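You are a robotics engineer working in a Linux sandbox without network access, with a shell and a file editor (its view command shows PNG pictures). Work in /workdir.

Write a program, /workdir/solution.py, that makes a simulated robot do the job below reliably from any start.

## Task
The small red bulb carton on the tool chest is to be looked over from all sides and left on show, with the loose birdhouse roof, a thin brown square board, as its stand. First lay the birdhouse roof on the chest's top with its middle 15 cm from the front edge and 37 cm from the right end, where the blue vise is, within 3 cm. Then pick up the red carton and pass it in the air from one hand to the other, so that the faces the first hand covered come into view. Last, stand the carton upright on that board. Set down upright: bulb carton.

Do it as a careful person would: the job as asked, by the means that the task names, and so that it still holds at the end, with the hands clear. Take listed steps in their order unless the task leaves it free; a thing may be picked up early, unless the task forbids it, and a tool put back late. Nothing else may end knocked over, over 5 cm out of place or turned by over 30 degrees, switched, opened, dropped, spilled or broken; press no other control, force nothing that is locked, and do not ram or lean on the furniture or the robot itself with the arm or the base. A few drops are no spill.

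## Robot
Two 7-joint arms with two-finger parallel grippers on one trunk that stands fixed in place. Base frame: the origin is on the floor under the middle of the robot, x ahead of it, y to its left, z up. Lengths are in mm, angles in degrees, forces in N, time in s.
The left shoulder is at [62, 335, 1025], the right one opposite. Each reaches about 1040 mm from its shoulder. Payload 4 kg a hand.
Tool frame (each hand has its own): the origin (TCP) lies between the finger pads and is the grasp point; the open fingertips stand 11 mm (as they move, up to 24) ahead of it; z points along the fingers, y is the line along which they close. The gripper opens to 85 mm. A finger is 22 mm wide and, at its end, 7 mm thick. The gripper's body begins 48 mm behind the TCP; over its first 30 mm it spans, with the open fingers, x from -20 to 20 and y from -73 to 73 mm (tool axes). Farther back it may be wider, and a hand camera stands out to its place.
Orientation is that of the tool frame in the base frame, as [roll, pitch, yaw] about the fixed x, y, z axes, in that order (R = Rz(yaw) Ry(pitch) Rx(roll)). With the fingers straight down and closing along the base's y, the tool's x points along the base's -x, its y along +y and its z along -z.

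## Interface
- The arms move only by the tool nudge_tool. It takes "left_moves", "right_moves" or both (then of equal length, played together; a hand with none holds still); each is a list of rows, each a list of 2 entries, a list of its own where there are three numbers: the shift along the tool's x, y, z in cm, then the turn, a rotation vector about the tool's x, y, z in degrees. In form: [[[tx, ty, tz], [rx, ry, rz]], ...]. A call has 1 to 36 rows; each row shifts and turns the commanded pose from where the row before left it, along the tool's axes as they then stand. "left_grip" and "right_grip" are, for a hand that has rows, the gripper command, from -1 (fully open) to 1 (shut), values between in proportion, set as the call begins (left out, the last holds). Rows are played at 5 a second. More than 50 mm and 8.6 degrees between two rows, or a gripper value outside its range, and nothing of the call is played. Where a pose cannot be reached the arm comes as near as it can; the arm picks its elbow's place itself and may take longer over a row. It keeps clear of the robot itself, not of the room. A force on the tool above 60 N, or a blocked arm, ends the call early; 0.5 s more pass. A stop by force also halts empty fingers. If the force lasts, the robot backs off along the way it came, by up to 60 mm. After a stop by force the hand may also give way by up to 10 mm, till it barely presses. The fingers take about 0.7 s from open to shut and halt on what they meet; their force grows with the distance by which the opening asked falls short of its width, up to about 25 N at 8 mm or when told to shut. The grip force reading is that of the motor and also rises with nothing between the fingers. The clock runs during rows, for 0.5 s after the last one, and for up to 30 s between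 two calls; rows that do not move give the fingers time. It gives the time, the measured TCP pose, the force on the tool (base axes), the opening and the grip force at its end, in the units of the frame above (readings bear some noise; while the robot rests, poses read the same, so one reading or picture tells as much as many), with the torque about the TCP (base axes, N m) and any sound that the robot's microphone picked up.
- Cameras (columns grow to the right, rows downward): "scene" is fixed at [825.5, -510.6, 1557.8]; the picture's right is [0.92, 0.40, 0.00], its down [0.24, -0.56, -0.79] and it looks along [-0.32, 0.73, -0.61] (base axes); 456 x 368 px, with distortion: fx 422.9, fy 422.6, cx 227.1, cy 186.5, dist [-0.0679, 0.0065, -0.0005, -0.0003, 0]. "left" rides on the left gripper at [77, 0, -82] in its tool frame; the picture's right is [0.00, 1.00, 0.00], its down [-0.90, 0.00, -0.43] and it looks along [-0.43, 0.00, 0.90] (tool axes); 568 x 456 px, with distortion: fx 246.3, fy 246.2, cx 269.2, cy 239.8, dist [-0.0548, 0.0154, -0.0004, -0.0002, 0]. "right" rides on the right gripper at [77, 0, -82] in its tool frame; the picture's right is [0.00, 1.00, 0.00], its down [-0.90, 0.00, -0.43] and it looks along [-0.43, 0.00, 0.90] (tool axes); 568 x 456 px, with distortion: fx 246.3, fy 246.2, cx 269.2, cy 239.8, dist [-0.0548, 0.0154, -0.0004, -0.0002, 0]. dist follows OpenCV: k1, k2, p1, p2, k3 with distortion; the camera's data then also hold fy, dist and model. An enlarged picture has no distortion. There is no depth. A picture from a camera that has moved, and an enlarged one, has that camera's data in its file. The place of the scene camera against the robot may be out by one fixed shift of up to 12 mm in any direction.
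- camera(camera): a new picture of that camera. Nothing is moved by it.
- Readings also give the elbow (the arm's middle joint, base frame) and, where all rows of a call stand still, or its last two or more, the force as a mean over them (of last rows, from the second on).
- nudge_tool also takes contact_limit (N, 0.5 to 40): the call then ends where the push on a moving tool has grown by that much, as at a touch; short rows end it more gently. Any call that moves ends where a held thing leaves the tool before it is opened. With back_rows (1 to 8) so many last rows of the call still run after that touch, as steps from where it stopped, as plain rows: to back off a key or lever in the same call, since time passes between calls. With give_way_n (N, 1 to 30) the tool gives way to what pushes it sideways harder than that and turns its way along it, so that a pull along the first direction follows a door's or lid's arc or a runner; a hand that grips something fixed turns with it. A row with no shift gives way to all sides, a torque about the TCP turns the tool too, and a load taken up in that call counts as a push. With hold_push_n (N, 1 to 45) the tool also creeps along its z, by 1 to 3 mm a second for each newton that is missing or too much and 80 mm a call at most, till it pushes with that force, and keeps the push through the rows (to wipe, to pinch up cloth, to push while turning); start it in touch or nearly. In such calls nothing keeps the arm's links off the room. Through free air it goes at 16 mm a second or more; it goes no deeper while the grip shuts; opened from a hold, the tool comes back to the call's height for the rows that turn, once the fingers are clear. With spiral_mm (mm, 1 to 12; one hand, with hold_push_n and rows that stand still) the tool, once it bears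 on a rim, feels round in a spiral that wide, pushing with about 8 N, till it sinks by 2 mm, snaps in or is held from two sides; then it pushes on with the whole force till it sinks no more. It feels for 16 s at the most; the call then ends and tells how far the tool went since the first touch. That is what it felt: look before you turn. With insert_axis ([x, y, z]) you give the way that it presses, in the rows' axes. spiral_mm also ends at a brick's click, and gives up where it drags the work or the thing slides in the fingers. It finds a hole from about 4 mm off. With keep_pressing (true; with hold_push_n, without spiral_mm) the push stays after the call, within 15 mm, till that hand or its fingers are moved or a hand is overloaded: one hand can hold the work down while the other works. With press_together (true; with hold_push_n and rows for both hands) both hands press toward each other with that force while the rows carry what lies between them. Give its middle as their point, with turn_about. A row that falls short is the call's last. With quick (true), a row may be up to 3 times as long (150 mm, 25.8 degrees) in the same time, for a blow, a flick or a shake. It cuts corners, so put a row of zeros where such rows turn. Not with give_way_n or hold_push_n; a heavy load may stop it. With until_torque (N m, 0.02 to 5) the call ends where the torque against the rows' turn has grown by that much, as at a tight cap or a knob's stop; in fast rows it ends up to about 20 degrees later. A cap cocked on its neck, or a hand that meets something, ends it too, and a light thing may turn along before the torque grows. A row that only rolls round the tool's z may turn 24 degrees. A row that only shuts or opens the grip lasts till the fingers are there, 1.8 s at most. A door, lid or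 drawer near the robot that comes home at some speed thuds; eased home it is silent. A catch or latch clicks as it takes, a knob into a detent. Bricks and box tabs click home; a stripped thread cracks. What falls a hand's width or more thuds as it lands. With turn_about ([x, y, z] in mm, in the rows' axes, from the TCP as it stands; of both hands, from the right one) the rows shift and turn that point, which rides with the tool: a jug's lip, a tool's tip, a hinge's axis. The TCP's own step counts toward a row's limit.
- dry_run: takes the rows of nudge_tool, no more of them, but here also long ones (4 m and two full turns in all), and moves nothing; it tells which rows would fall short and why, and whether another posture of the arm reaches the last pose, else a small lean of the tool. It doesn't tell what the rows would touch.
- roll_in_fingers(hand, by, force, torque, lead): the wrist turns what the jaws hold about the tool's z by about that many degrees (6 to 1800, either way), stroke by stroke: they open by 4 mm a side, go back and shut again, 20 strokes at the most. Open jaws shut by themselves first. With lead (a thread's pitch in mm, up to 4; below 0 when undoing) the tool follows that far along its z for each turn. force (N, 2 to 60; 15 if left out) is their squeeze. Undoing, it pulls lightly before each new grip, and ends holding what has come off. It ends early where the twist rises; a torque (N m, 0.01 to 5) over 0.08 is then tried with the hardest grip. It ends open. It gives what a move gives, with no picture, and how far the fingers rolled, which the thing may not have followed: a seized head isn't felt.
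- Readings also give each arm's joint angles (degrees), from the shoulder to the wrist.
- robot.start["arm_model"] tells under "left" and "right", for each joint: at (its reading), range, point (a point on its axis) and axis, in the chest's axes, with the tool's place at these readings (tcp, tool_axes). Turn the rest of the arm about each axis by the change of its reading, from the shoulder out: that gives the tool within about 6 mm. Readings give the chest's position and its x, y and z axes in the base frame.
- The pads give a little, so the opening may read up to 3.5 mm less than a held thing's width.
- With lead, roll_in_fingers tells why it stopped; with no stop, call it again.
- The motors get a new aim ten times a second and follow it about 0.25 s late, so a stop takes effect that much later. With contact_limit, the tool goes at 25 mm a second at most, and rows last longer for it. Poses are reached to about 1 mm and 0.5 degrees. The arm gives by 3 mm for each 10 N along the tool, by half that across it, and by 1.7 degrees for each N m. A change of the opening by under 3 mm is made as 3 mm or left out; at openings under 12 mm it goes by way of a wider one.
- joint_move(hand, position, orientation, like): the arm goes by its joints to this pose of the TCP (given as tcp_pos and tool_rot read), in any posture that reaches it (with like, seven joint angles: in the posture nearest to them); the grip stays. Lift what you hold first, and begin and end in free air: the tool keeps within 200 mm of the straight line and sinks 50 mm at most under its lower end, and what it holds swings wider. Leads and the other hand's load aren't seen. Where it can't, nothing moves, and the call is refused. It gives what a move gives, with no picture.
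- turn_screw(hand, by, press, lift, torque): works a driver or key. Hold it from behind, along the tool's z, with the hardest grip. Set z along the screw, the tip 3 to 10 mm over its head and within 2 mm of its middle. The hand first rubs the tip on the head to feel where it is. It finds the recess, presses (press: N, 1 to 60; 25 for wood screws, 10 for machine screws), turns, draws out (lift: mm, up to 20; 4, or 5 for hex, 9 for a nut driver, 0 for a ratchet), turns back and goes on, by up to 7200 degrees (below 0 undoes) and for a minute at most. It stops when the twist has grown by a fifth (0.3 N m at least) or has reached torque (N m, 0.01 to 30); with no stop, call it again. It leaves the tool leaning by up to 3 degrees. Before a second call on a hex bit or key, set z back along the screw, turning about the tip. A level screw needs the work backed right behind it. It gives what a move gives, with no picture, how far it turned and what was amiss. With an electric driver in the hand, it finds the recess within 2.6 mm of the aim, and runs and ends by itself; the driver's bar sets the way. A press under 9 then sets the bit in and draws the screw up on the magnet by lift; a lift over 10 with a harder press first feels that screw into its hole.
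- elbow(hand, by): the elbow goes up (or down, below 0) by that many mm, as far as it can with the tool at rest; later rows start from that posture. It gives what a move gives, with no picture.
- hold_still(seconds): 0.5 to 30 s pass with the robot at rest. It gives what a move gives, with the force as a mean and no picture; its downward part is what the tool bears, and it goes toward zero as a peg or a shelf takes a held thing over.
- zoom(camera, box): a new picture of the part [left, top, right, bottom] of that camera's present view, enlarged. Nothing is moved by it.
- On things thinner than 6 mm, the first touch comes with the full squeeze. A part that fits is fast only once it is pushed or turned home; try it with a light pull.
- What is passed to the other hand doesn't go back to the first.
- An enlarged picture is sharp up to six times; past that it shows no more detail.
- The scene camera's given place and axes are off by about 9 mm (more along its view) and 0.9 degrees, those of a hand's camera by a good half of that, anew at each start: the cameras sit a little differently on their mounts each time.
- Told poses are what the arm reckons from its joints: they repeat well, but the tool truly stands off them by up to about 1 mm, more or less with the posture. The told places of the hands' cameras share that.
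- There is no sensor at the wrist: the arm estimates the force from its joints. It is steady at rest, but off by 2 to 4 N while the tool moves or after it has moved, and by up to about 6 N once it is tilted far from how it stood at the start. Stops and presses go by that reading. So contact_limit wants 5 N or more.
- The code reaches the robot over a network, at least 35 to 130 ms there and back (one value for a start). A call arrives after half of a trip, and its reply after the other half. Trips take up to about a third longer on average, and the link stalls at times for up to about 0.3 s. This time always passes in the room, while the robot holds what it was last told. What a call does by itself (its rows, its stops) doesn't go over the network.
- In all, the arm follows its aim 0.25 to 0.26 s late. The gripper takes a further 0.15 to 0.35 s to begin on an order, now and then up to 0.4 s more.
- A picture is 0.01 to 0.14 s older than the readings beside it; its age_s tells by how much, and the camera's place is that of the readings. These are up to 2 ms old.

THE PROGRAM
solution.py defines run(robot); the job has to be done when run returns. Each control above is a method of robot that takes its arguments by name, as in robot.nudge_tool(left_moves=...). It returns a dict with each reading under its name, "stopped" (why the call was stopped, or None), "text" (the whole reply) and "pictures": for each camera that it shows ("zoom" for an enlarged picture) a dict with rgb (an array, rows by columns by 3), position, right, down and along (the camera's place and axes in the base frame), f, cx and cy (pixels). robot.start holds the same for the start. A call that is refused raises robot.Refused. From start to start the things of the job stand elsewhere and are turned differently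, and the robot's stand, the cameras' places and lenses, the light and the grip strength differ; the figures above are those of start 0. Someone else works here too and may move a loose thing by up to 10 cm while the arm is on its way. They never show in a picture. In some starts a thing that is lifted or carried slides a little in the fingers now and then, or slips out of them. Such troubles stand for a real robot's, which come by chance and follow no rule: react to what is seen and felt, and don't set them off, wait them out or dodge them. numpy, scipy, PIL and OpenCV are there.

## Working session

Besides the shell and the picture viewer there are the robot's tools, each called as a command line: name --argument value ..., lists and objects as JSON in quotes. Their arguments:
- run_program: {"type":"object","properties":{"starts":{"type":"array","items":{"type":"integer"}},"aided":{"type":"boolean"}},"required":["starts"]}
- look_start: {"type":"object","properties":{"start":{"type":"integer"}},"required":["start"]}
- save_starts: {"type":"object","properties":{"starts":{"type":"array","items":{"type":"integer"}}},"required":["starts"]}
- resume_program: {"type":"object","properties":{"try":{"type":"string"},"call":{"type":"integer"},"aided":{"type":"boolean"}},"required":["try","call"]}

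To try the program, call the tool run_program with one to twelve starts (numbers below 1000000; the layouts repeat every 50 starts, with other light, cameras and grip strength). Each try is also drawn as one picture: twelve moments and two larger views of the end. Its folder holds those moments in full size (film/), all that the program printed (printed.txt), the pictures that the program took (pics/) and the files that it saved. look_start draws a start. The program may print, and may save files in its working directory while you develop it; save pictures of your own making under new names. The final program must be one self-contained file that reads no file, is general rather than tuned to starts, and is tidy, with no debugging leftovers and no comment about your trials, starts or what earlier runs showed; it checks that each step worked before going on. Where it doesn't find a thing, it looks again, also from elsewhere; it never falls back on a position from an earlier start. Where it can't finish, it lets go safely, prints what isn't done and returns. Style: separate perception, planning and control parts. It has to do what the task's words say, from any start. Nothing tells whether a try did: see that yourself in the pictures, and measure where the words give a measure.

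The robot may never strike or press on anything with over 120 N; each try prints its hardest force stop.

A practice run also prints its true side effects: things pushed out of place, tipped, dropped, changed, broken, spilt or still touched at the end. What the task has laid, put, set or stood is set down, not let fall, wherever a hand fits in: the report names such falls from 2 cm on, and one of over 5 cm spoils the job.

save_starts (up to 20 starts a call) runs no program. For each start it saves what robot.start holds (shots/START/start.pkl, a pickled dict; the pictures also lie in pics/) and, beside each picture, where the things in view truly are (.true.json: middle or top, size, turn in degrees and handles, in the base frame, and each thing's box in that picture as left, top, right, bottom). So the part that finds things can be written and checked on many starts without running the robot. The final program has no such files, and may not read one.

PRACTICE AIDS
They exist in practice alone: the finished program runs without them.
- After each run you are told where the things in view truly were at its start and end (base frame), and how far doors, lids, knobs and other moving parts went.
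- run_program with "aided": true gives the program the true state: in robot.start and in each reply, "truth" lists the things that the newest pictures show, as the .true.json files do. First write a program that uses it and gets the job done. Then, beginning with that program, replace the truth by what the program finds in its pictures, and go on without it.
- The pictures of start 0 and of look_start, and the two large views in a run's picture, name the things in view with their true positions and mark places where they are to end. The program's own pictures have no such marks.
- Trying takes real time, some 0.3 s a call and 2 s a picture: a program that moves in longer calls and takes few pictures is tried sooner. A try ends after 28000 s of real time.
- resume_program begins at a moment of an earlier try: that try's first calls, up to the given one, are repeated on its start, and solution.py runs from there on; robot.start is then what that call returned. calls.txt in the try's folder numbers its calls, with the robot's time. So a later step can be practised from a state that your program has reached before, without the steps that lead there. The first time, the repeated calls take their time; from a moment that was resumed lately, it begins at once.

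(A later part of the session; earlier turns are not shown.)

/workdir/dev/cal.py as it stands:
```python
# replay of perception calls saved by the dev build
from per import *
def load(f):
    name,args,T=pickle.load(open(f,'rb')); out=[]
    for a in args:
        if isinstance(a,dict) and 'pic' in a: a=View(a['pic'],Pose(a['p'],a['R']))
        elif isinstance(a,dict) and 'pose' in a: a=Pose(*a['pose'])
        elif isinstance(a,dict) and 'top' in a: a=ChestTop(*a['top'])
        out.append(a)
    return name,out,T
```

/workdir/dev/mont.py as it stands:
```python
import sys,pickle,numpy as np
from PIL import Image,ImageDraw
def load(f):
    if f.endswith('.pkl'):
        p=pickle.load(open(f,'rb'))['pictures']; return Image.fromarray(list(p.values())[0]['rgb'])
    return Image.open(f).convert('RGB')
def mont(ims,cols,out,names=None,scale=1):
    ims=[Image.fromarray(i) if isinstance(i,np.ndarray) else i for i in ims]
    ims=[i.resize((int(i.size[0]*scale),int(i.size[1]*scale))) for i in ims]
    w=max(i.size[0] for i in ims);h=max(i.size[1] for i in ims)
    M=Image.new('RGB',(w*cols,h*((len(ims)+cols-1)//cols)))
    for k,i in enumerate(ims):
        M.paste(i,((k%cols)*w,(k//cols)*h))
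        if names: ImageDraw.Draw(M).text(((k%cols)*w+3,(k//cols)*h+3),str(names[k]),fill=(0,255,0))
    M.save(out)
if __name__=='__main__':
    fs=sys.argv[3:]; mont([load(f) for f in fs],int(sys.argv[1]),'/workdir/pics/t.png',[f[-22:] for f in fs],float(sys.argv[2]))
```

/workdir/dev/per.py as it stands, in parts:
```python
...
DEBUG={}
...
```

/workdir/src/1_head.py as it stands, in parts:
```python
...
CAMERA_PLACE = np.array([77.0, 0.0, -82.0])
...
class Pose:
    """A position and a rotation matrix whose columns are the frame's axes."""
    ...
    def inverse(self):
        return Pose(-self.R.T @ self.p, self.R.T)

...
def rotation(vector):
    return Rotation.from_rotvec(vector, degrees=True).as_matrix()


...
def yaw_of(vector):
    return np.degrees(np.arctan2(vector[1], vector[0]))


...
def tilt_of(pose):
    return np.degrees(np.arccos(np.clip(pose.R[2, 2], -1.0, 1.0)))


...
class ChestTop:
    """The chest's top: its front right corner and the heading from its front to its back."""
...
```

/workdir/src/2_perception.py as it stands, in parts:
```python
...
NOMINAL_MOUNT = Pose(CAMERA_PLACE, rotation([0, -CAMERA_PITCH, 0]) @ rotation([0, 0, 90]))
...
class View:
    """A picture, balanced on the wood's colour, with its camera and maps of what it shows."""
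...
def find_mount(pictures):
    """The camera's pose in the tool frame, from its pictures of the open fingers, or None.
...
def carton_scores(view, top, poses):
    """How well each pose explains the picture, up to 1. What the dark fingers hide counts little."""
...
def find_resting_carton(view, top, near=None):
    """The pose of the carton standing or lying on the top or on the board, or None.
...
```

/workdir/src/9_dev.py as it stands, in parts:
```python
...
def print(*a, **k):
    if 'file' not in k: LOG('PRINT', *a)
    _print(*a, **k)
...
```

run_program --starts '[1033,2047,3114,4229,5342,6437,7508,8645,9721,10838,11910,12026]'

```text
start 1033: the program ran to its end; ended at 135 s after 94 calls; force stops 0; side effects: none; picture: runs/033_start1033/film.png
truly, at the start (base frame, mm): birdhouse roof middle [863.0, -89.0, 935.0], turned -83.0 degrees; bulb box middle [994.0, 184.0, 985.0], turned 155.0 degrees; bench vise screw middle [590.0, -355.0, 1003.0], turned to 3780.0 degrees (shut 0.0, open 7200.0); bench vise jaw middle [697.0, -380.0, 1009.0], slid to 42.0 (shut 0.0, open 80.0)
truly, at the end (base frame, mm): birdhouse roof middle [777.0, -138.0, 935.0], turned -83.0 degrees; bulb box middle [777.0, -137.0, 996.0], turned 91.0 degrees; bench vise screw middle [590.0, -355.0, 1003.0], turned to 3780.0 degrees (shut 0.0, open 7200.0); bench vise jaw middle [697.0, -380.0, 1009.0], slid to 42.0 (shut 0.0, open 80.0); pencil middle [1023.0, -210.0, 1000.0], turned -42.0 degrees; marker middle [1023.0, -234.0, 1000.0], turned -14.0 degrees; marker middle [1047.0, -210.0, 1000.0], turned -43.0 degrees; pen cup middle [1035.0, -222.0, 980.0], turned 0.0 degrees; marker middle [1047.0, -234.0, 1000.0], turned -55.0 degrees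; yard tool battery middle [988.0, -395.0, 1074.0], turned 0.0 degrees; big battery charger middle [988.0, -395.0, 975.0], turned 0.0 degrees
truly, parts that move: bench vise screw turns from 0 (shut) to 7200 (open) degrees: 3780 at the start, 3780 to 3780 on the way, 3780 at the end; bench vise jaw slides from 0 (shut) to 80 (open) mm: 42 at the start, 42 to 42 on the way, 42 at the end; tool chest key turns from 0 (shut) to 90 (open) degrees: -0 at the start, -0 to -0 on the way, -0 at the end; top wide chest drawer slides from 0 (shut) to 340 (open) mm: 0 at the start, 0 to 0 on the way, 0 at the end; power station switch turns from 0 (shut) to 50 (open) degrees: 50 at the start, 50 to 50 on the way, 50 at the end; tool chest door turns from 0 (shut) to 100 (open) degrees: 0 at the start, 0 to 0 on the way, 0 at the end; fourth wide chest drawer slides from 0 (shut) to 340 (open) mm: 0 at the start, 0 to 0 on the way, 0 at the end
Done: the carton stands on the birdhouse roof.

start 2047: the program ran to its end; ended at 125 s after 91 calls; force stops 0; side effects: none; picture: runs/033_start2047/film.png
truly, at the start (base frame, mm): birdhouse roof middle [761.0, 94.0, 935.0], turned 54.0 degrees; tool chest top top [755.0, 530.0, 930.0], turned -90.0 degrees; bulb box middle [589.0, 133.0, 985.0], turned 85.0 degrees; bench vise screw middle [490.0, -305.0, 1003.0], turned to 3780.0 degrees (shut 0.0, open 7200.0); bench vise jaw middle [597.0, -330.0, 1009.0], slid to 42.0 (shut 0.0, open 80.0); tool chest key middle [532.0, 400.0, 879.0], turned to -0.0 degrees (shut 0.0, open 90.0)
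truly, at the end (base frame, mm): birdhouse roof middle [672.0, -85.0, 935.0], turned 52.0 degrees; tool chest top top [755.0, 530.0, 930.0], turned -90.0 degrees; bulb box middle [675.0, -84.0, 996.0], turned 0.0 degrees; bench vise screw middle [490.0, -305.0, 1003.0], turned to 3780.0 degrees (shut 0.0, open 7200.0); bench vise jaw middle [597.0, -330.0, 1009.0], slid to 42.0 (shut 0.0, open 80.0); tool chest key middle [532.0, 400.0, 879.0], turned to -0.0 degrees (shut 0.0, open 90.0); pencil middle [923.0, -179.0, 1000.0], turned -51.0 degrees; marker middle [923.0, -203.0, 1000.0], turned -51.0 degrees; marker middle [947.0, -179.0, 1000.0], turned -54.0 degrees; pen cup middle [935.0, -191.0, 980.0], turned 0.0 degrees; marker middle [947.0, -203.0, 1000.0], turned -28.0 degrees; yard tool battery middle [888.0, -345.0, 1074.0], turned 0.0 degrees; big battery charger middle [888.0, -345.0, 975.0], turned 0.0 degrees
truly, parts that move: bench vise screw turns from 0 (shut) to 7200 (open) degrees: 3780 at the start, 3780 to 3780 on the way, 3780 at the end; bench vise jaw slides from 0 (shut) to 80 (open) mm: 42 at the start, 42 to 42 on the way, 42 at the end; tool chest key turns from 0 (shut) to 90 (open) degrees: -0 at the start, -0 to -0 on the way, -0 at the end; top wide chest drawer slides from 0 (shut) to 340 (open) mm: 0 at the start, 0 to 0 on the way, 0 at the end; power station switch turns from 0 (shut) to 50 (open) degrees: 50 at the start, 50 to 50 on the way, 50 at the end; fourth wide chest drawer slides from 0 (shut) to 340 (open) mm: 0 at the start, 0 to 0 on the way, 0 at the end
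Done: the carton stands on the birdhouse roof.

start 3114: the program ran to its end; ended at 134 s after 96 calls; force stops 0; side effects: none; picture: runs/033_start3114/film.png
truly, at the start (base frame, mm): birdhouse roof middle [717.0, 70.0, 935.0], turned -104.0 degrees; bulb box middle [689.0, 408.0, 985.0], turned -135.0 degrees; bench vise screw middle [540.0, -255.0, 1003.0], turned to 3780.0 degrees (shut 0.0, open 7200.0); bench vise jaw middle [647.0, -280.0, 1009.0], slid to 42.0 (shut 0.0, open 80.0); tool chest key middle [582.0, 450.0, 879.0], turned to -0.0 degrees (shut 0.0, open 90.0)
truly, at the end (base frame, mm): birdhouse roof middle [725.0, -42.0, 935.0], turned -104.0 degrees; tool chest top top [805.0, 580.0, 930.0], turned -90.0 degrees; bulb box middle [725.0, -41.0, 996.0], turned 91.0 degrees; bench vise screw middle [540.0, -255.0, 1003.0], turned to 3780.0 degrees (shut 0.0, open 7200.0); marker middle [852.0, -82.0, 1000.0], turned -13.0 degrees; pencil middle [852.0, -58.0, 1000.0], turned -43.0 degrees; bench vise jaw middle [647.0, -280.0, 1009.0], slid to 42.0 (shut 0.0, open 80.0); marker middle [876.0, -58.0, 1000.0], turned -41.0 degrees; marker middle [876.0, -82.0, 1000.0], turned -67.0 degrees; pen cup middle [864.0, -70.0, 980.0], turned 0.0 degrees; yard tool battery middle [938.0, -295.0, 1074.0], turned 0.0 degrees; big battery charger middle [938.0, -295.0, 975.0], turned 0.0 degrees
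truly, parts that move: bench vise screw turns from 0 (shut) to 7200 (open) degrees: 3780 at the start, 3780 to 3780 on the way, 3780 at the end; bench vise jaw slides from 0 (shut) to 80 (open) mm: 42 at the start, 42 to 42 on the way, 42 at the end; tool chest key turns from 0 (shut) to 90 (open) degrees: -0 at the start, -0 to -0 on the way, -0 at the end; top wide chest drawer slides from 0 (shut) to 340 (open) mm: 0 at the start, 0 to 0 on the way, 0 at the end; fourth wide chest drawer slides from 0 (shut) to 340 (open) mm: 0 at the start, 0 to 0 on the way, 0 at the end; third wide chest drawer slides from 0 (shut) to 340 (open) mm: 0 at the start, 0 to 0 on the way, 0 at the end; power station switch turns from 0 (shut) to 50 (open) degrees: 50 at the start, 50 to 50 on the way, 50 at the end
Done: the carton stands on the birdhouse roof.

start 4229: the program ran to its end; ended at 131 s after 94 calls; force stops 0; side effects: none; picture: runs/033_start4229/film.png
truly, at the start (base frame, mm): birdhouse roof middle [585.0, -59.0, 935.0], turned 105.0 degrees; tool chest top top [755.0, 530.0, 930.0], turned -90.0 degrees; bulb box middle [670.0, 274.0, 985.0], turned -154.0 degrees; bench vise screw middle [490.0, -305.0, 1003.0], turned to 3780.0 degrees (shut 0.0, open 7200.0); bench vise jaw middle [597.0, -330.0, 1009.0], slid to 42.0 (shut 0.0, open 80.0)
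truly, at the end (base frame, mm): birdhouse roof middle [669.0, -86.0, 935.0], turned 105.0 degrees; tool chest top top [755.0, 530.0, 930.0], turned -90.0 degrees; bulb box middle [672.0, -85.0, 996.0], turned 90.0 degrees; bench vise screw middle [490.0, -305.0, 1003.0], turned to 3780.0 degrees (shut 0.0, open 7200.0); bench vise jaw middle [597.0, -330.0, 1009.0], slid to 42.0 (shut 0.0, open 80.0); pencil middle [923.0, -201.0, 1000.0], turned -48.0 degrees; marker middle [923.0, -225.0, 1000.0], turned -26.0 degrees; marker middle [947.0, -201.0, 1000.0], turned -31.0 degrees; pen cup middle [935.0, -213.0, 980.0], turned 0.0 degrees; yard tool battery middle [888.0, -345.0, 1074.0], turned 0.0 degrees; marker middle [947.0, -225.0, 1000.0], turned -35.0 degrees; big battery charger middle [888.0, -345.0, 975.0], turned 0.0 degrees
truly, parts that move: bench vise screw turns from 0 (shut) to 7200 (open) degrees: 3780 at the start, 3780 to 3780 on the way, 3780 at the end; bench vise jaw slides from 0 (shut) to 80 (open) mm: 42 at the start, 42 to 42 on the way, 42 at the end; tool chest key turns from 0 (shut) to 90 (open) degrees: -0 at the start, -0 to -0 on the way, -0 at the end; top wide chest drawer slides from 0 (shut) to 340 (open) mm: 0 at the start, 0 to 0 on the way, 0 at the end; fourth wide chest drawer slides from 0 (shut) to 340 (open) mm: 0 at the start, 0 to 0 on the way, 0 at the end; third wide chest drawer slides from 0 (shut) to 340 (open) mm: 0 at the start, 0 to 0 on the way, 0 at the end; power station switch turns from 0 (shut) to 50 (open) degrees: 50 at the start, 50 to 50 on the way, 50 at the end
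Done: the carton stands on the birdhouse roof.

start 5342: the program ran to its end; ended at 121 s after 90 calls; force stops 0; side effects: none; picture: runs/033_start5342/film.png
truly, at the start (base frame, mm): birdhouse roof middle [674.0, 150.0, 935.0], turned -57.0 degrees; tool chest top top [805.0, 530.0, 930.0], turned -90.0 degrees; bulb box middle [885.0, 145.0, 985.0], turned 91.0 degrees; bench vise screw middle [540.0, -305.0, 1003.0], turned to 3780.0 degrees (shut 0.0, open 7200.0); tool chest key middle [582.0, 400.0, 879.0], turned to -0.0 degrees (shut 0.0, open 90.0); bench vise jaw middle [647.0, -330.0, 1009.0], slid to 42.0 (shut 0.0, open 80.0)
truly, at the end (base frame, mm): birdhouse roof middle [722.0, -85.0, 935.0], turned -56.0 degrees; tool chest top top [805.0, 530.0, 930.0], turned -90.0 degrees; bulb box middle [721.0, -87.0, 996.0], turned 0.0 degrees; bench vise screw middle [540.0, -305.0, 1003.0], turned to 3780.0 degrees (shut 0.0, open 7200.0); bench vise jaw middle [647.0, -330.0, 1009.0], slid to 42.0 (shut 0.0, open 80.0); marker middle [914.0, -132.0, 1000.0], turned -44.0 degrees; pencil middle [914.0, -108.0, 1000.0], turned -37.0 degrees; marker middle [938.0, -108.0, 1000.0], turned -18.0 degrees; pen cup middle [926.0, -120.0, 980.0], turned 0.0 degrees; marker middle [938.0, -132.0, 1000.0], turned -36.0 degrees; yard tool battery middle [938.0, -345.0, 1074.0], turned 0.0 degrees; big battery charger middle [938.0, -345.0, 975.0], turned 0.0 degrees
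truly, parts that move: bench vise screw turns from 0 (shut) to 7200 (open) degrees: 3780 at the start, 3780 to 3780 on the way, 3780 at the end; tool chest key turns from 0 (shut) to 90 (open) degrees: -0 at the start, -0 to -0 on the way, -0 at the end; bench vise jaw slides from 0 (shut) to 80 (open) mm: 42 at the start, 42 to 42 on the way, 42 at the end; top wide chest drawer slides from 0 (shut) to 340 (open) mm: 0 at the start, 0 to 0 on the way, 0 at the end; power station switch turns from 0 (shut) to 50 (open) degrees: 50 at the start, 50 to 50 on the way, 50 at the end; fourth wide chest drawer slides from 0 (shut) to 340 (open) mm: 0 at the start, 0 to 0 on the way, 0 at the end
Done: the carton stands on the birdhouse roof.

start 6437: the program ran to its end; ended at 137 s after 92 calls; force stops 0; side effects: none; picture: runs/033_start6437/film.png
truly, at the start (base frame, mm): birdhouse roof middle [709.0, 41.0, 935.0], turned 18.0 degrees; bulb box middle [897.0, 31.0, 985.0], turned 171.0 degrees; bench vise screw middle [540.0, -305.0, 1003.0], turned to 3780.0 degrees (shut 0.0, open 7200.0); bench vise jaw middle [647.0, -330.0, 1009.0], slid to 42.0 (shut 0.0, open 80.0); tool chest key middle [582.0, 400.0, 879.0], turned to -0.0 degrees (shut 0.0, open 90.0)
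truly, at the end (base frame, mm): birdhouse roof middle [719.0, -84.0, 935.0], turned 18.0 degrees; bulb box middle [722.0, -85.0, 996.0], turned 90.0 degrees; bench vise jaw middle [647.0, -330.0, 1009.0], slid to 42.0 (shut 0.0, open 80.0); pencil middle [973.0, -201.0, 1000.0], turned -48.0 degrees; marker middle [973.0, -225.0, 1000.0], turned -26.0 degrees; marker middle [997.0, -201.0, 1000.0], turned -31.0 degrees; pen cup middle [985.0, -213.0, 980.0], turned 0.0 degrees; yard tool battery middle [938.0, -345.0, 1074.0], turned 0.0 degrees; marker middle [997.0, -225.0, 1000.0], turned -35.0 degrees; big battery charger middle [938.0, -345.0, 975.0], turned 0.0 degrees
truly, parts that move: bench vise screw turns from 0 (shut) to 7200 (open) degrees: 3780 at the start, 3780 to 3780 on the way, 3780 at the end; bench vise jaw slides from 0 (shut) to 80 (open) mm: 42 at the start, 42 to 42 on the way, 42 at the end; tool chest key turns from 0 (shut) to 90 (open) degrees: -0 at the start, -0 to -0 on the way, -0 at the end; top wide chest drawer slides from 0 (shut) to 340 (open) mm: 0 at the start, 0 to 0 on the way, 0 at the end; fourth wide chest drawer slides from 0 (shut) to 340 (open) mm: 0 at the start, 0 to 0 on the way, 0 at the end; tool chest door turns from 0 (shut) to 100 (open) degrees: 0 at the start, 0 to 0 on the way, 0 at the end; power station switch turns from 0 (shut) to 50 (open) degrees: 50 at the start, 50 to 50 on the way, 50 at the end
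Done: the carton stands on the birdhouse roof.

start 7508: the program ran to its end; ended at 131 s after 95 calls; force stops 0; side effects: none; picture: runs/033_start7508/film.png
truly, at the start (base frame, mm): birdhouse roof middle [679.0, 3.0, 935.0], turned -151.0 degrees; tool chest top top [755.0, 530.0, 930.0], turned -90.0 degrees; bulb box middle [587.0, 441.0, 985.0], turned -70.0 degrees; bench vise screw middle [490.0, -305.0, 1003.0], turned to 3780.0 degrees (shut 0.0, open 7200.0); bench vise jaw middle [597.0, -330.0, 1009.0], slid to 42.0 (shut 0.0, open 80.0); tool chest key middle [532.0, 400.0, 879.0], turned to -0.0 degrees (shut 0.0, open 90.0)
truly, at the end (base frame, mm): birdhouse roof middle [666.0, -86.0, 935.0], turned -152.0 degrees; tool chest top top [755.0, 530.0, 930.0], turned -90.0 degrees; bulb box middle [664.0, -83.0, 996.0], turned 179.0 degrees; bench vise screw middle [490.0, -305.0, 1003.0], turned to 3780.0 degrees (shut 0.0, open 7200.0); bench vise jaw middle [597.0, -330.0, 1009.0], slid to 42.0 (shut 0.0, open 80.0); tool chest key middle [532.0, 400.0, 879.0], turned to -0.0 degrees (shut 0.0, open 90.0); pencil middle [923.0, -156.0, 1000.0], turned -48.0 degrees; marker middle [923.0, -180.0, 1000.0], turned -25.0 degrees; pen cup middle [935.0, -168.0, 980.0], turned 0.0 degrees; marker middle [947.0, -156.0, 1000.0], turned -45.0 degrees; marker middle [947.0, -180.0, 1000.0], turned -37.0 degrees; yard tool battery middle [888.0, -345.0, 1074.0], turned 0.0 degrees; big battery charger middle [888.0, -345.0, 975.0], turned 0.0 degrees
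truly, parts that move: bench vise screw turns from 0 (shut) to 7200 (open) degrees: 3780 at the start, 3780 to 3780 on the way, 3780 at the end; bench vise jaw slides from 0 (shut) to 80 (open) mm: 42 at the start, 42 to 42 on the way, 42 at the end; tool chest key turns from 0 (shut) to 90 (open) degrees: -0 at the start, -0 to -0 on the way, -0 at the end; top wide chest drawer slides from 0 (shut) to 340 (open) mm: 0 at the start, 0 to 0 on the way, 0 at the end; fourth wide chest drawer slides from 0 (shut) to 340 (open) mm: 0 at the start, 0 to 0 on the way, 0 at the end; third wide chest drawer slides from 0 (shut) to 340 (open) mm: 0 at the start, 0 to 0 on the way, 0 at the end; power station switch turns from 0 (shut) to 50 (open) degrees: 50 at the start, 50 to 50 on the way, 50 at the end
Done: the carton stands on the birdhouse roof.

start 8645: the program ran to its end; ended at 126 s after 95 calls; force stops 0; side effects: none; picture: runs/033_start8645/film.png
truly, at the start (base frame, mm): birdhouse roof middle [811.0, -118.0, 935.0], turned -124.0 degrees; tool chest top top [805.0, 530.0, 930.0], turned -90.0 degrees; bulb box middle [701.0, 325.0, 985.0], turned -8.0 degrees; bench vise screw middle [540.0, -305.0, 1003.0], turned to 3780.0 degrees (shut 0.0, open 7200.0); bench vise jaw middle [647.0, -330.0, 1009.0], slid to 42.0 (shut 0.0, open 80.0)
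truly, at the end (base frame, mm): birdhouse roof middle [723.0, -86.0, 935.0], turned -124.0 degrees; tool chest top top [805.0, 530.0, 930.0], turned -90.0 degrees; bulb box middle [722.0, -84.0, 996.0], turned -90.0 degrees; bench vise screw middle [540.0, -305.0, 1003.0], turned to 3780.0 degrees (shut 0.0, open 7200.0); bench vise jaw middle [647.0, -330.0, 1009.0], slid to 42.0 (shut 0.0, open 80.0); pencil middle [973.0, -161.0, 1000.0], turned -8.0 degrees; marker middle [973.0, -185.0, 1000.0], turned -37.0 degrees; marker middle [997.0, -161.0, 1000.0], turned -16.0 degrees; pen cup middle [985.0, -173.0, 980.0], turned 0.0 degrees; marker middle [997.0, -185.0, 1000.0], turned -51.0 degrees; yard tool battery middle [938.0, -345.0, 1074.0], turned 0.0 degrees; big battery charger middle [938.0, -345.0, 975.0], turned 0.0 degrees
truly, parts that move: bench vise screw turns from 0 (shut) to 7200 (open) degrees: 3780 at the start, 3780 to 3780 on the way, 3780 at the end; bench vise jaw slides from 0 (shut) to 80 (open) mm: 42 at the start, 42 to 42 on the way, 42 at the end; tool chest key turns from 0 (shut) to 90 (open) degrees: -0 at the start, -0 to -0 on the way, -0 at the end; top wide chest drawer slides from 0 (shut) to 340 (open) mm: 0 at the start, 0 to 0 on the way, 0 at the end; fourth wide chest drawer slides from 0 (shut) to 340 (open) mm: 0 at the start, 0 to 0 on the way, 0 at the end; third wide chest drawer slides from 0 (shut) to 340 (open) mm: 0 at the start, 0 to 0 on the way, 0 at the end; power station switch turns from 0 (shut) to 50 (open) degrees: 50 at the start, 50 to 50 on the way, 50 at the end
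Done: the carton stands on the birdhouse roof.

start 9721: the program ran to its end; ended at 130 s after 92 calls; force stops 0; side effects: none; picture: runs/033_start9721/film.png
truly, at the start (base frame, mm): birdhouse roof middle [656.0, 62.0, 935.0], turned -65.0 degrees; tool chest top top [805.0, 530.0, 930.0], turned -90.0 degrees; bulb box middle [833.0, 382.0, 985.0], turned 153.0 degrees; bench vise screw middle [540.0, -305.0, 1003.0], turned to 3780.0 degrees (shut 0.0, open 7200.0); tool chest key middle [582.0, 400.0, 879.0], turned to -0.0 degrees (shut 0.0, open 90.0); bench vise jaw middle [647.0, -330.0, 1009.0], slid to 42.0 (shut 0.0, open 80.0)
truly, at the end (base frame, mm): birdhouse roof middle [723.0, -84.0, 935.0], turned -64.0 degrees; bulb box middle [724.0, -83.0, 996.0], turned 90.0 degrees; bench vise jaw middle [647.0, -330.0, 1009.0], slid to 42.0 (shut 0.0, open 80.0); marker middle [973.0, -16.0, 1000.0], turned -32.0 degrees; pencil middle [973.0, 8.0, 1000.0], turned -47.0 degrees; marker middle [997.0, -16.0, 1000.0], turned -36.0 degrees; pen cup middle [985.0, -4.0, 980.0], turned 0.0 degrees; marker middle [997.0, 8.0, 1000.0], turned -26.0 degrees; yard tool battery middle [938.0, -345.0, 1074.0], turned 0.0 degrees; big battery charger middle [938.0, -345.0, 975.0], turned 0.0 degrees
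truly, parts that move: bench vise screw turns from 0 (shut) to 7200 (open) degrees: 3780 at the start, 3780 to 3780 on the way, 3780 at the end; tool chest key turns from 0 (shut) to 90 (open) degrees: -0 at the start, -0 to -0 on the way, -0 at the end; bench vise jaw slides from 0 (shut) to 80 (open) mm: 42 at the start, 42 to 42 on the way, 42 at the end; top wide chest drawer slides from 0 (shut) to 340 (open) mm: 0 at the start, 0 to 0 on the way, 0 at the end; fourth wide chest drawer slides from 0 (shut) to 340 (open) mm: 0 at the start, 0 to 0 on the way, 0 at the end; third wide chest drawer slides from 0 (shut) to 340 (open) mm: 0 at the start, 0 to 0 on the way, 0 at the end; power station switch turns from 0 (shut) to 50 (open) degrees: 50 at the start, 50 to 50 on the way, 50 at the end
Done: the carton stands on the birdhouse roof.

start 10838: the program ran to its end; ended at 123 s after 92 calls; force stops 0; side effects: none; picture: runs/033_start10838/film.png
truly, at the start (base frame, mm): birdhouse roof middle [633.0, 33.0, 935.0], turned -179.0 degrees; tool chest top top [805.0, 480.0, 930.0], turned -90.0 degrees; bulb box middle [757.0, 372.0, 985.0], turned -25.0 degrees; bench vise screw middle [540.0, -355.0, 1003.0], turned to 3780.0 degrees (shut 0.0, open 7200.0); bench vise jaw middle [647.0, -380.0, 1009.0], slid to 42.0 (shut 0.0, open 80.0)
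truly, at the end (base frame, mm): birdhouse roof middle [716.0, -133.0, 935.0], turned -174.0 degrees; tool chest top top [805.0, 480.0, 930.0], turned -90.0 degrees; bulb box middle [717.0, -130.0, 996.0], turned -90.0 degrees; marker middle [848.0, -182.0, 1000.0], turned -38.0 degrees; bench vise screw middle [540.0, -355.0, 1003.0], turned to 3780.0 degrees (shut 0.0, open 7200.0); pencil middle [848.0, -158.0, 1000.0], turned -36.0 degrees; bench vise jaw middle [647.0, -380.0, 1009.0], slid to 42.0 (shut 0.0, open 80.0); marker middle [872.0, -158.0, 1000.0], turned -25.0 degrees; marker middle [872.0, -182.0, 1000.0], turned -36.0 degrees; pen cup middle [860.0, -170.0, 980.0], turned 0.0 degrees; yard tool battery middle [938.0, -395.0, 1074.0], turned 0.0 degrees; big battery charger middle [938.0, -395.0, 975.0], turned 0.0 degrees
truly, parts that move: bench vise screw turns from 0 (shut) to 7200 (open) degrees: 3780 at the start, 3780 to 3780 on the way, 3780 at the end; bench vise jaw slides from 0 (shut) to 80 (open) mm: 42 at the start, 42 to 42 on the way, 42 at the end; top wide chest drawer slides from 0 (shut) to 340 (open) mm: 0 at the start, 0 to 0 on the way, 0 at the end; tool chest key turns from 0 (shut) to 90 (open) degrees: -0 at the start, -0 to -0 on the way, -0 at the end; tool chest door turns from 0 (shut) to 100 (open) degrees: 0 at the start, 0 to 0 on the way, 0 at the end; fourth wide chest drawer slides from 0 (shut) to 340 (open) mm: 0 at the start, 0 to 0 on the way, 0 at the end; third wide chest drawer slides from 0 (shut) to 340 (open) mm: 0 at the start, 0 to 0 on the way, 0 at the end; power station switch turns from 0 (shut) to 50 (open) degrees: 50 at the start, 50 to 50 on the way, 50 at the end
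Done: the carton stands on the birdhouse roof.

start 11910: the program ran to its end; ended at 288 s after 182 calls; force stops 0; side effects: none; picture: runs/033_start11910/film.png
truly, at the start (base frame, mm): birdhouse roof middle [752.0, 118.0, 935.0], turned 2.0 degrees; tool chest top top [805.0, 530.0, 930.0], turned -90.0 degrees; bulb box middle [856.0, 397.0, 985.0], turned 52.0 degrees; bench vise screw middle [540.0, -305.0, 1003.0], turned to 3780.0 degrees (shut 0.0, open 7200.0); tool chest key middle [582.0, 400.0, 879.0], turned to -0.0 degrees (shut 0.0, open 90.0); bench vise jaw middle [647.0, -330.0, 1009.0], slid to 42.0 (shut 0.0, open 80.0)
truly, at the end (base frame, mm): birdhouse roof middle [720.0, -86.0, 935.0], turned 3.0 degrees; tool chest top top [805.0, 530.0, 930.0], turned -90.0 degrees; bulb box middle [856.0, 397.0, 985.0], turned 52.0 degrees; bench vise screw middle [540.0, -305.0, 1003.0], turned to 3780.0 degrees (shut 0.0, open 7200.0); bench vise jaw middle [647.0, -330.0, 1009.0], slid to 42.0 (shut 0.0, open 80.0); marker middle [886.0, -132.0, 1000.0], turned -8.0 degrees; pencil middle [886.0, -108.0, 1000.0], turned -15.0 degrees; marker middle [910.0, -132.0, 1000.0], turned -59.0 degrees; marker middle [910.0, -108.0, 1000.0], turned -23.0 degrees; pen cup middle [898.0, -120.0, 980.0], turned 0.0 degrees; top wide chest drawer middle [753.0, 403.0, 810.0], slid to 0.0 (shut 0.0, open 340.0); yard tool battery middle [938.0, -345.0, 1074.0], turned 0.0 degrees; big battery charger middle [938.0, -345.0, 975.0], turned 0.0 degrees
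truly, parts that move: bench vise screw turns from 0 (shut) to 7200 (open) degrees: 3780 at the start, 3780 to 3780 on the way, 3780 at the end; tool chest key turns from 0 (shut) to 90 (open) degrees: -0 at the start, -0 to -0 on the way, -0 at the end; bench vise jaw slides from 0 (shut) to 80 (open) mm: 42 at the start, 42 to 42 on the way, 42 at the end; top wide chest drawer slides from 0 (shut) to 340 (open) mm: 0 at the start, 0 to 0 on the way, 0 at the end; fourth wide chest drawer slides from 0 (shut) to 340 (open) mm: 0 at the start, 0 to 0 on the way, 0 at the end
Setback: the carton is not where it was seen.
Setback: the carton is not where it was seen.
Setback: the carton is not where it was seen.
Setback: the carton is not where it was seen.
Setback: the carton is not where it was seen.
Setback: the carton is not where it was seen.
Setback: the carton is not where it was seen.
Setback: the carton is not where it was seen.
Setback: the carton is not where it was seen.
Setback: the carton is not where it was seen.
Stopped: there were too many setbacks. Not done: passing the carton from hand to hand; standing the carton on the birdhouse roof.

start 12026: the program ran to its end; ended at 144 s after 102 calls; force stops 0; side effects: none; picture: runs/033_start12026/film.png
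truly, at the start (base frame, mm): birdhouse roof middle [831.0, 154.0, 935.0], turned 22.0 degrees; bulb box middle [831.0, 433.0, 985.0], turned 54.0 degrees; bench vise screw middle [590.0, -305.0, 1003.0], turned to 3780.0 degrees (shut 0.0, open 7200.0); bench vise jaw middle [697.0, -330.0, 1009.0], slid to 42.0 (shut 0.0, open 80.0)
truly, at the end (base frame, mm): birdhouse roof middle [767.0, -84.0, 935.0], turned 23.0 degrees; bulb box middle [766.0, -85.0, 996.0], turned 0.0 degrees; bench vise screw middle [590.0, -305.0, 1003.0], turned to 3780.0 degrees (shut 0.0, open 7200.0); bench vise jaw middle [697.0, -330.0, 1009.0], slid to 42.0 (shut 0.0, open 80.0); marker middle [956.0, -132.0, 1000.0], turned -33.0 degrees; pencil middle [956.0, -108.0, 1000.0], turned -39.0 degrees; marker middle [980.0, -108.0, 1000.0], turned -36.0 degrees; pen cup middle [968.0, -120.0, 980.0], turned 0.0 degrees; marker middle [980.0, -132.0, 1000.0], turned -57.0 degrees; yard tool battery middle [988.0, -345.0, 1074.0], turned 0.0 degrees; big battery charger middle [988.0, -345.0, 975.0], turned 0.0 degrees
truly, parts that move: bench vise screw turns from 0 (shut) to 7200 (open) degrees: 3780 at the start, 3780 to 3780 on the way, 3780 at the end; bench vise jaw slides from 0 (shut) to 80 (open) mm: 42 at the start, 42 to 42 on the way, 42 at the end; tool chest key turns from 0 (shut) to 90 (open) degrees: -0 at the start, -0 to -0 on the way, -0 at the end; top wide chest drawer slides from 0 (shut) to 340 (open) mm: 0 at the start, 0 to 0 on the way, 0 at the end; fourth wide chest drawer slides from 0 (shut) to 340 (open) mm: 0 at the start, 0 to 0 on the way, 0 at the end; power station switch turns from 0 (shut) to 50 (open) degrees: 50 at the start, 50 to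 50 on the way, 50 at the end; tool chest door turns from 0 (shut) to 100 (open) degrees: 0 at the start, 0 to 0 on the way, 0 at the end; third wide chest drawer slides from 0 (shut) to 340 (open) mm: 0 at the start, 0 to 0 on the way, 0 at the end
Done: the carton stands on the birdhouse roof.
```

```bash
cd /workdir; ls runs/033_start11910/pics/*left.png | head -12; F=($(ls runs/033_start11910/pics/*left.png)); python3 dev/mont.py 3 0.8 ${F[@]:1:6}
```

```text
runs/033_start11910/pics/000_left.png
runs/033_start11910/pics/004_left.png
runs/033_start11910/pics/044_left.png
runs/033_start11910/pics/048_left.png
runs/033_start11910/pics/053_left.png
runs/033_start11910/pics/063_left.png
runs/033_start11910/pics/067_left.png
runs/033_start11910/pics/072_left.png
runs/033_start11910/pics/082_left.png
runs/033_start11910/pics/086_left.png
runs/033_start11910/pics/090_left.png
runs/033_start11910/pics/100_left.png
```

View /workdir/pics/t.png

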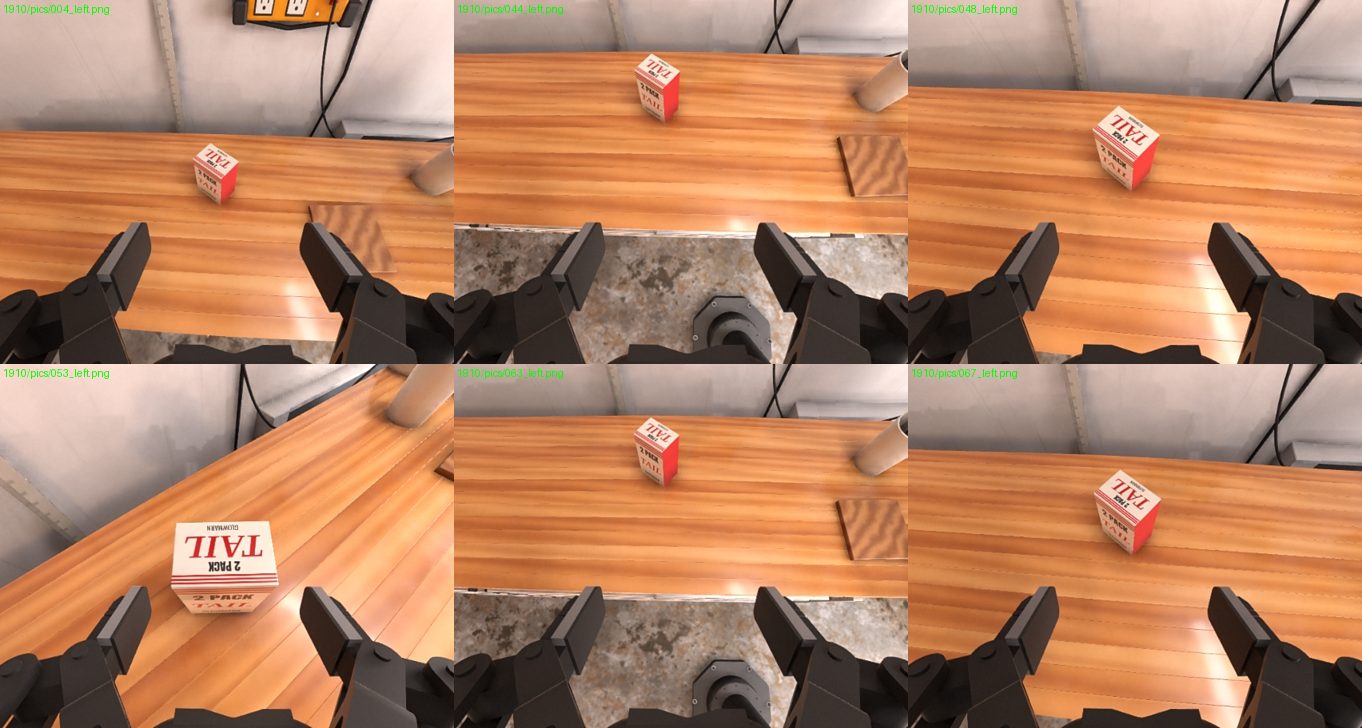

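```bash
cd /workdir && sed -n 1,30p dev/per.py; cat dev/t_all.py; cat > dev/rep.py <<'E'
# dev: replay of perception on the pictures of an unaided run
from per import *
import json,glob
from PIL import Image
def pic(f):
    d=json.load(open(f[:-4]+'.json')); d['rgb']=np.array(Image.open(f).convert('RGB')); return d
def told(d): return Pose(np.array(d['position'],float),np.column_stack([d['right'],d['down'],d['along']]))
def views(run,side):
    fs=sorted(glob.glob(f'/workdir/runs/{run}/pics/*_{side}.png')); mount=find_mount([pic(fs[1])]) or NOMINAL_MOUNT
    return {int(f.split('/')[-1][:3]):View(pic(f),told(pic(f))@NOMINAL_MOUNT.inverse()@mount) for f in fs[1:]},mount
E
cd dev && python3 - <<'E'
from rep import *
from mont import mont
V,m=views('033_start11910','left'); print(m.p-CAMERA_PLACE)
top=ChestTop(np.array([570.,-450,930]),0.); true=Pose(np.array([856.,397,985]),rotation([0,0,52]))
c=None
for k in (44,48,53,63,67,72):
    DEBUG.clear()
    c=find_resting_carton(V[k],top,near=None if k in(44,63) else c); print(k,None if c is None else (c.p.round(1),round(yaw_of(c.R[:,0])),round(tilt_of(c))),DEBUG, carton_scores(V[k],top,[true]))
v=V[53]; g=lambda a:(np.dstack([a]*3)*255).astype(np.uint8)
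mont([np.clip(v.rgb,0,255).astype(np.uint8),g(v.paper),g(v.red),np.clip(V[48].rgb,0,255).astype(np.uint8),g(V[48].paper),g(V[48].red)],3,'/workdir/pics/t.png',scale=0.8)
E
```

```text
import sys,pickle,glob,time; sys.path.insert(0,'/workdir/dev')
from mont import mont
DEBUG={}
for f in ('1_head','2_perception'): exec(compile(open(f'/workdir/src/{f}.py').read(),f,'exec'))
np.set_printoptions(precision=1,suppress=True,linewidth=170)
def tool(st,h): return Pose(np.array(st[h+'_tcp_pos'],float),Rotation.from_euler('xyz',st[h+'_tool_rot'],degrees=True).as_matrix())
def told(pic): return Pose(np.array(pic['position']),np.array([pic['right'],pic['down'],pic['along']]).T)
def tru(r,n): return next((t for t in r['truth'] if t['name']==n),None)
def ld(f):
    r=pickle.load(open(f,'rb')); h=list(r['pictures'])[0]; return r,h,r['pictures'][h]
def truetop(d):
    import json
    v=tru(ld(d+'/r0.pkl')[0],'bench vise jaw')['centre']; return ChestTop(np.array([v[0]-77,v[1]-120,930.]),0.)
def draw(view,pose,half=None,col=(0,255,0),im=None):
    half=CARTON_HALF if half is None else half
    im=np.clip(view.rgb,0,255).astype(np.uint8).copy() if im is None else im
    if pose is None: return im
    C=np.array(list(itertools.product((1,-1),repeat=3)))
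    for a,b in itertools.combinations(C,2):
        if (a!=b).sum()==1:
            uv=view.project(pose.points(np.linspace(a*half,b*half,5))); cv2.polylines(im,[(uv*16).astype(np.int32)],False,col,1,cv2.LINE_AA,4)
    return im
def mounts(d):
    M={}
    for h,ns in (('right',('r5','r2_0','r10')),('left',('l9','l2_0','l1_0','l11'))):
        for n in ns:
            try: m=find_mount(ld(f'{d}/{n}.pkl')[2])
            except FileNotFoundError: continue
            if m is not None: M[h]=m; break
        M.setdefault(h,NOMINAL_MOUNT)
# regression of the carton finders over saved calls
import os; os.environ['OMP_NUM_THREADS']=os.environ['OPENBLAS_NUM_THREADS']='1'
from cal import *
import sys, multiprocessing as mp
cv2.setNumThreads(1)
def one(f):
    name,a,T=load(f); t=T['bulb box']; near=None
    kind='held' if 'held' in name else 'rest'
    if kind=='rest':
        # near mode is not recorded: a camera closer than 200 mm means it was used
        if len(a)>2: kind='near'
        elif np.linalg.norm(a[0].camera.p-t['centre'])<215 and t['tilt']<3 and t['centre'][2]<990:
            kind='near'; near=Pose(np.array(t['centre'],float)+[3,-2,1],rotation([0,0,t['yaw']+2]))
    c=find_resting_carton(*a[:2],a[2] if len(a)>2 else near) if kind!='held' else find_held_carton(*a)
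    return (f.split('runs/')[1][:17],kind,t['tilt']>45,DEBUG['merit'],np.nan if c is None else np.linalg.norm(c.p-t['centre']),np.nan if c is None else abs(tilt_of(c)-t['tilt']))
fs=sorted(sum((glob.glob(f'/workdir/runs/{r}_start*/c*_carton.pkl') for r in sys.argv[1:]),[]))
fs=[f for f in fs if not (('017_start10' in f and int(f.split('/c')[-1][:3])>60) or ('014_start1/' in f and int(f.split('/c')[-1][:3])>215))]
with mp.Pool(os.cpu_count()) as p: rows=p.map(one,fs)
for k in ('rest','near','held'):
    for ly in (False,True):
        R=[r for r in rows if r[1]==k and r[2]==ly]
        if R: print(k,'lying' if ly else 'upright',len(R),'merit',np.percentile([r[3] for r in R],[0,5,20,50]).round(2).tolist(),'err',np.nanpercentile([r[4] for r in R],[50,90,100]),'tilt',np.nanpercentile([r[5] for r in R],[90,100]),'none',sum(np.isnan(r[4]) for r in R))
for r in sorted(rows,key=lambda r:r[3])[:6]+[r for r in rows if r[4]>8 or r[5]>5]: print('  ',r[0],r[1],'%.2f %.1f %.1f'%r[3:])
[-7.5 -5.8  4.4]
44 (array([859.6, 393.6, 985.8]), 51, 0) {'fits': [(0.54, 0.97), (0.54, 0.97), (0.54, 0.97), (0.31, 0.28), (0.39, 0.37), (-0.14, 0.07), (-0.18, 0.09), (-0.14, 0.07), (-0.15, 0.04), (-0.19, 0.06), (0.34, 0.15), (0.32, 0.25), (0.31, 0.26), (0.25, 0.3), (0.02, 0.29), (-0.15, 0.1), (-0.17, 0.1), (-0.16, 0.08), (-0.17, 0.09), (-0.18, 0.08), (0.13, 0.26), (0.12, 0.34), (0.15, 0.3), (0.15, 0.3), (0.13, 0.29), (-0.38, 0.0), (-0.38, 0.03), (-0.47, 0.1), (-0.38, 0.0), (-0.38, 0.02), (0.55, 0.99), (0.55, 0.99), (0.55, 0.99), (0.55, 0.99), (0.55, 0.99)], 'level': np.float64(1.1213100501751314), 'merit': np.float64(1.1213100501751314)} [0.4]
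48 (array([859. , 395.1, 985.4]), 51, 0) {'fits': [(0.5, 0.93), (0.5, 0.92), (0.5, 0.93), (0.46, 0.47), (0.29, 0.22), (0.5, 0.93), (0.5, 0.93), (0.37, 0.33), (0.44, 0.35), (0.36, 0.34), (0.35, 0.16), (0.35, 0.17), (0.37, 0.47), (0.35, 0.22), (0.37, 0.47), (0.07, 0.14), (0.07, 0.23), (0.01, 0.31), (0.06, 0.19), (-0.01, 0.25), (0.5, 0.59), (0.51, 0.63), (0.5, 0.95), (0.49, 0.95), (0.5, 0.95), (0.5, 0.95), (0.51, 0.63), (0.5, 0.95), (0.5, 0.55), (0.5, 0.95), (0.4, 0.41), (0.35, 0.5), (0.37, 0.2), (0.35, 0.5), (0.34, 0.48)], 'level': np.float64(1.0574525219226636), 'merit': np.float64(1.0574525219226636)} [0.4]
53 (array([884.6, 370.1, 955.1]), -38, 90) {'fits': [(0.51, 0.38), (0.51, 0.38), (0.51, 0.38), (0.32, 0.24), (0.39, 0.24), (0.51, 0.38), (0.51, 0.38), (0.45, 0.12), (0.32, 0.21), (0.51, 0.38), (0.51, 0.38), (0.51, 0.38), (0.59, 0.19), (0.51, 0.38), (0.4, 0.13), (0.09, 0.0), (0.08, 0.0), (0.08, 0.0), (0.06, 0.0), (0.06, 0.0), (0.54, 0.6), (0.4, 0.27), (0.54, 0.6), (0.43, 0.29), (0.55, 0.6), (0.55, 0.51), (0.54, 0.6), (0.43, 0.1), (0.43, 0.29), (0.27, 0.25), (-0.05, 0.0), (-0.05, 0.0), (-0.05, 0.01), (-0.06, 0.0), (-0.06, 0.0), (0.05, 0.22), (0.07, 0.22), (0.05, 0.23), (0.03, 0.22), (0.04, 0.08), (0.04, 0.13), (0.06, 0.23), (0.03, 0.14), (0.06, 0.22), (0.02, 0.07), (0.06, 0.0), (0.02, 0.01), (0.02, 0.01), (0.03, 0.0), (0.01, 0.0), (0.53, 0.39), (0.56, 0.37), (0.56, 0.37), (0.53, 0.36), (0.53, 0.39), (0.53, 0.38), (0.56, 0.41), (0.56, 0.38), (0.53, 0.36), (0.53, 0.37), (0.57, 0.57), (0.53, 0.44), (0.54, 0.44), (0.5, 0.67), (0.55, 0.59)], 'level': np.float64(0.9062960322673552), 'merit': np.float64(0.9062960322673552)} [0.5]
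63 (array([859.9, 393.6, 985.1]), 50, 0) {'fits': [(0.54, 0.98), (0.54, 0.98), (0.54, 0.98), (0.31, 0.29), (0.38, 0.36), (-0.17, 0.08), (-0.13, 0.03), (-0.14, 0.02), (-0.13, 0.02), (-0.14, 0.02), (-0.14, 0.05), (-0.17, 0.09), (-0.14, 0.06), (-0.18, 0.06), (-0.15, 0.05), (0.31, 0.13), (0.33, 0.24), (0.31, 0.25), (0.25, 0.3), (0.02, 0.3), (-0.18, 0.08), (-0.14, 0.04), (-0.18, 0.1), (-0.18, 0.1), (-0.18, 0.1), (-0.15, 0.1), (-0.16, 0.09), (-0.15, 0.08), (-0.14, 0.04), (-0.18, 0.1), (0.13, 0.34), (0.14, 0.25), (0.16, 0.31), (0.15, 0.3), (0.12, 0.25), (-0.37, 0.0), (-0.37, 0.03), (-0.38, 0.0), (-0.37, 0.01), (-0.38, 0.1), (-0.44, 0.1), (-0.37, 0.0), (-0.38, 0.1), (-0.37, 0.03), (-0.38, 0.03), (0.55, 0.99), (0.55, 0.99), (0.55, 0.99), (0.55, 0.99), (0.55, 0.99)], 'level': np.float64(1.1263215475528385), 'merit': np.float64(1.1263215475528385)} [0.4]
67 (array([858.6, 395.1, 985.3]), 51, 0) {'fits': [(0.49, 0.96), (0.49, 0.96), (0.49, 0.96), (0.44, 0.47), (0.29, 0.22), (0.49, 0.95), (0.49, 0.95), (0.43, 0.32), (0.37, 0.35), (0.35, 0.36), (0.35, 0.17), (0.35, 0.18), (0.37, 0.48), (0.37, 0.48), (0.35, 0.21), (0.08, 0.16), (0.07, 0.19), (0.0, 0.31), (0.06, 0.19), (-0.01, 0.27), (0.49, 0.96), (0.5, 0.63), (0.48, 0.96), (0.49, 0.58), (0.49, 0.96), (0.49, 0.96), (0.5, 0.65), (0.48, 0.96), (0.48, 0.96), (0.48, 0.96), (0.4, 0.43), (0.34, 0.5), (0.36, 0.22), (0.34, 0.5), (0.34, 0.48)], 'level': np.float64(1.061847194175809), 'merit': np.float64(1.061847194175809)} [0.4]
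72 (array([884.6, 370.4, 955.1]), -38, 90) {'fits': [(0.5, 0.37), (0.51, 0.37), (0.5, 0.37), (0.32, 0.24), (0.37, 0.22), (0.5, 0.36), (0.5, 0.36), (0.45, 0.1), (0.5, 0.37), (0.39, 0.13), (0.5, 0.36), (0.5, 0.36), (0.58, 0.2), (0.5, 0.38), (0.39, 0.12), (0.58, 0.24), (0.58, 0.24), (0.46, 0.15), (0.5, 0.36), (0.46, 0.1), (0.54, 0.6), (0.41, 0.27), (0.54, 0.6), (0.55, 0.6), (0.55, 0.6), (0.55, 0.6), (0.43, 0.29), (0.54, 0.6), (0.44, 0.09), (0.41, 0.27), (0.54, 0.6), (0.41, 0.27), (0.53, 0.59), (0.55, 0.6), (0.54, 0.6), (0.06, 0.24), (0.03, 0.23), (0.09, 0.23), (0.06, 0.23), (0.0, 0.07), (0.04, 0.11), (0.06, 0.22), (0.04, 0.12), (0.06, 0.22), (0.0, 0.09), (0.04, 0.12), (0.04, 0.15), (0.04, 0.12), (0.04, 0.13), (-0.01, 0.08), (0.55, 0.41), (0.49, 0.39), (0.65, 0.33), (0.57, 0.35), (0.55, 0.41), (0.56, 0.39), (0.55, 0.42), (0.55, 0.38), (0.53, 0.36), (0.53, 0.36), (0.55, 0.65), (0.5, 0.45), (0.52, 0.46), (0.51, 0.7), (0.53, 0.49)], 'level': np.float64(0.9032495785951058), 'merit': np.float64(0.9032495785951058)} [0.5]
```

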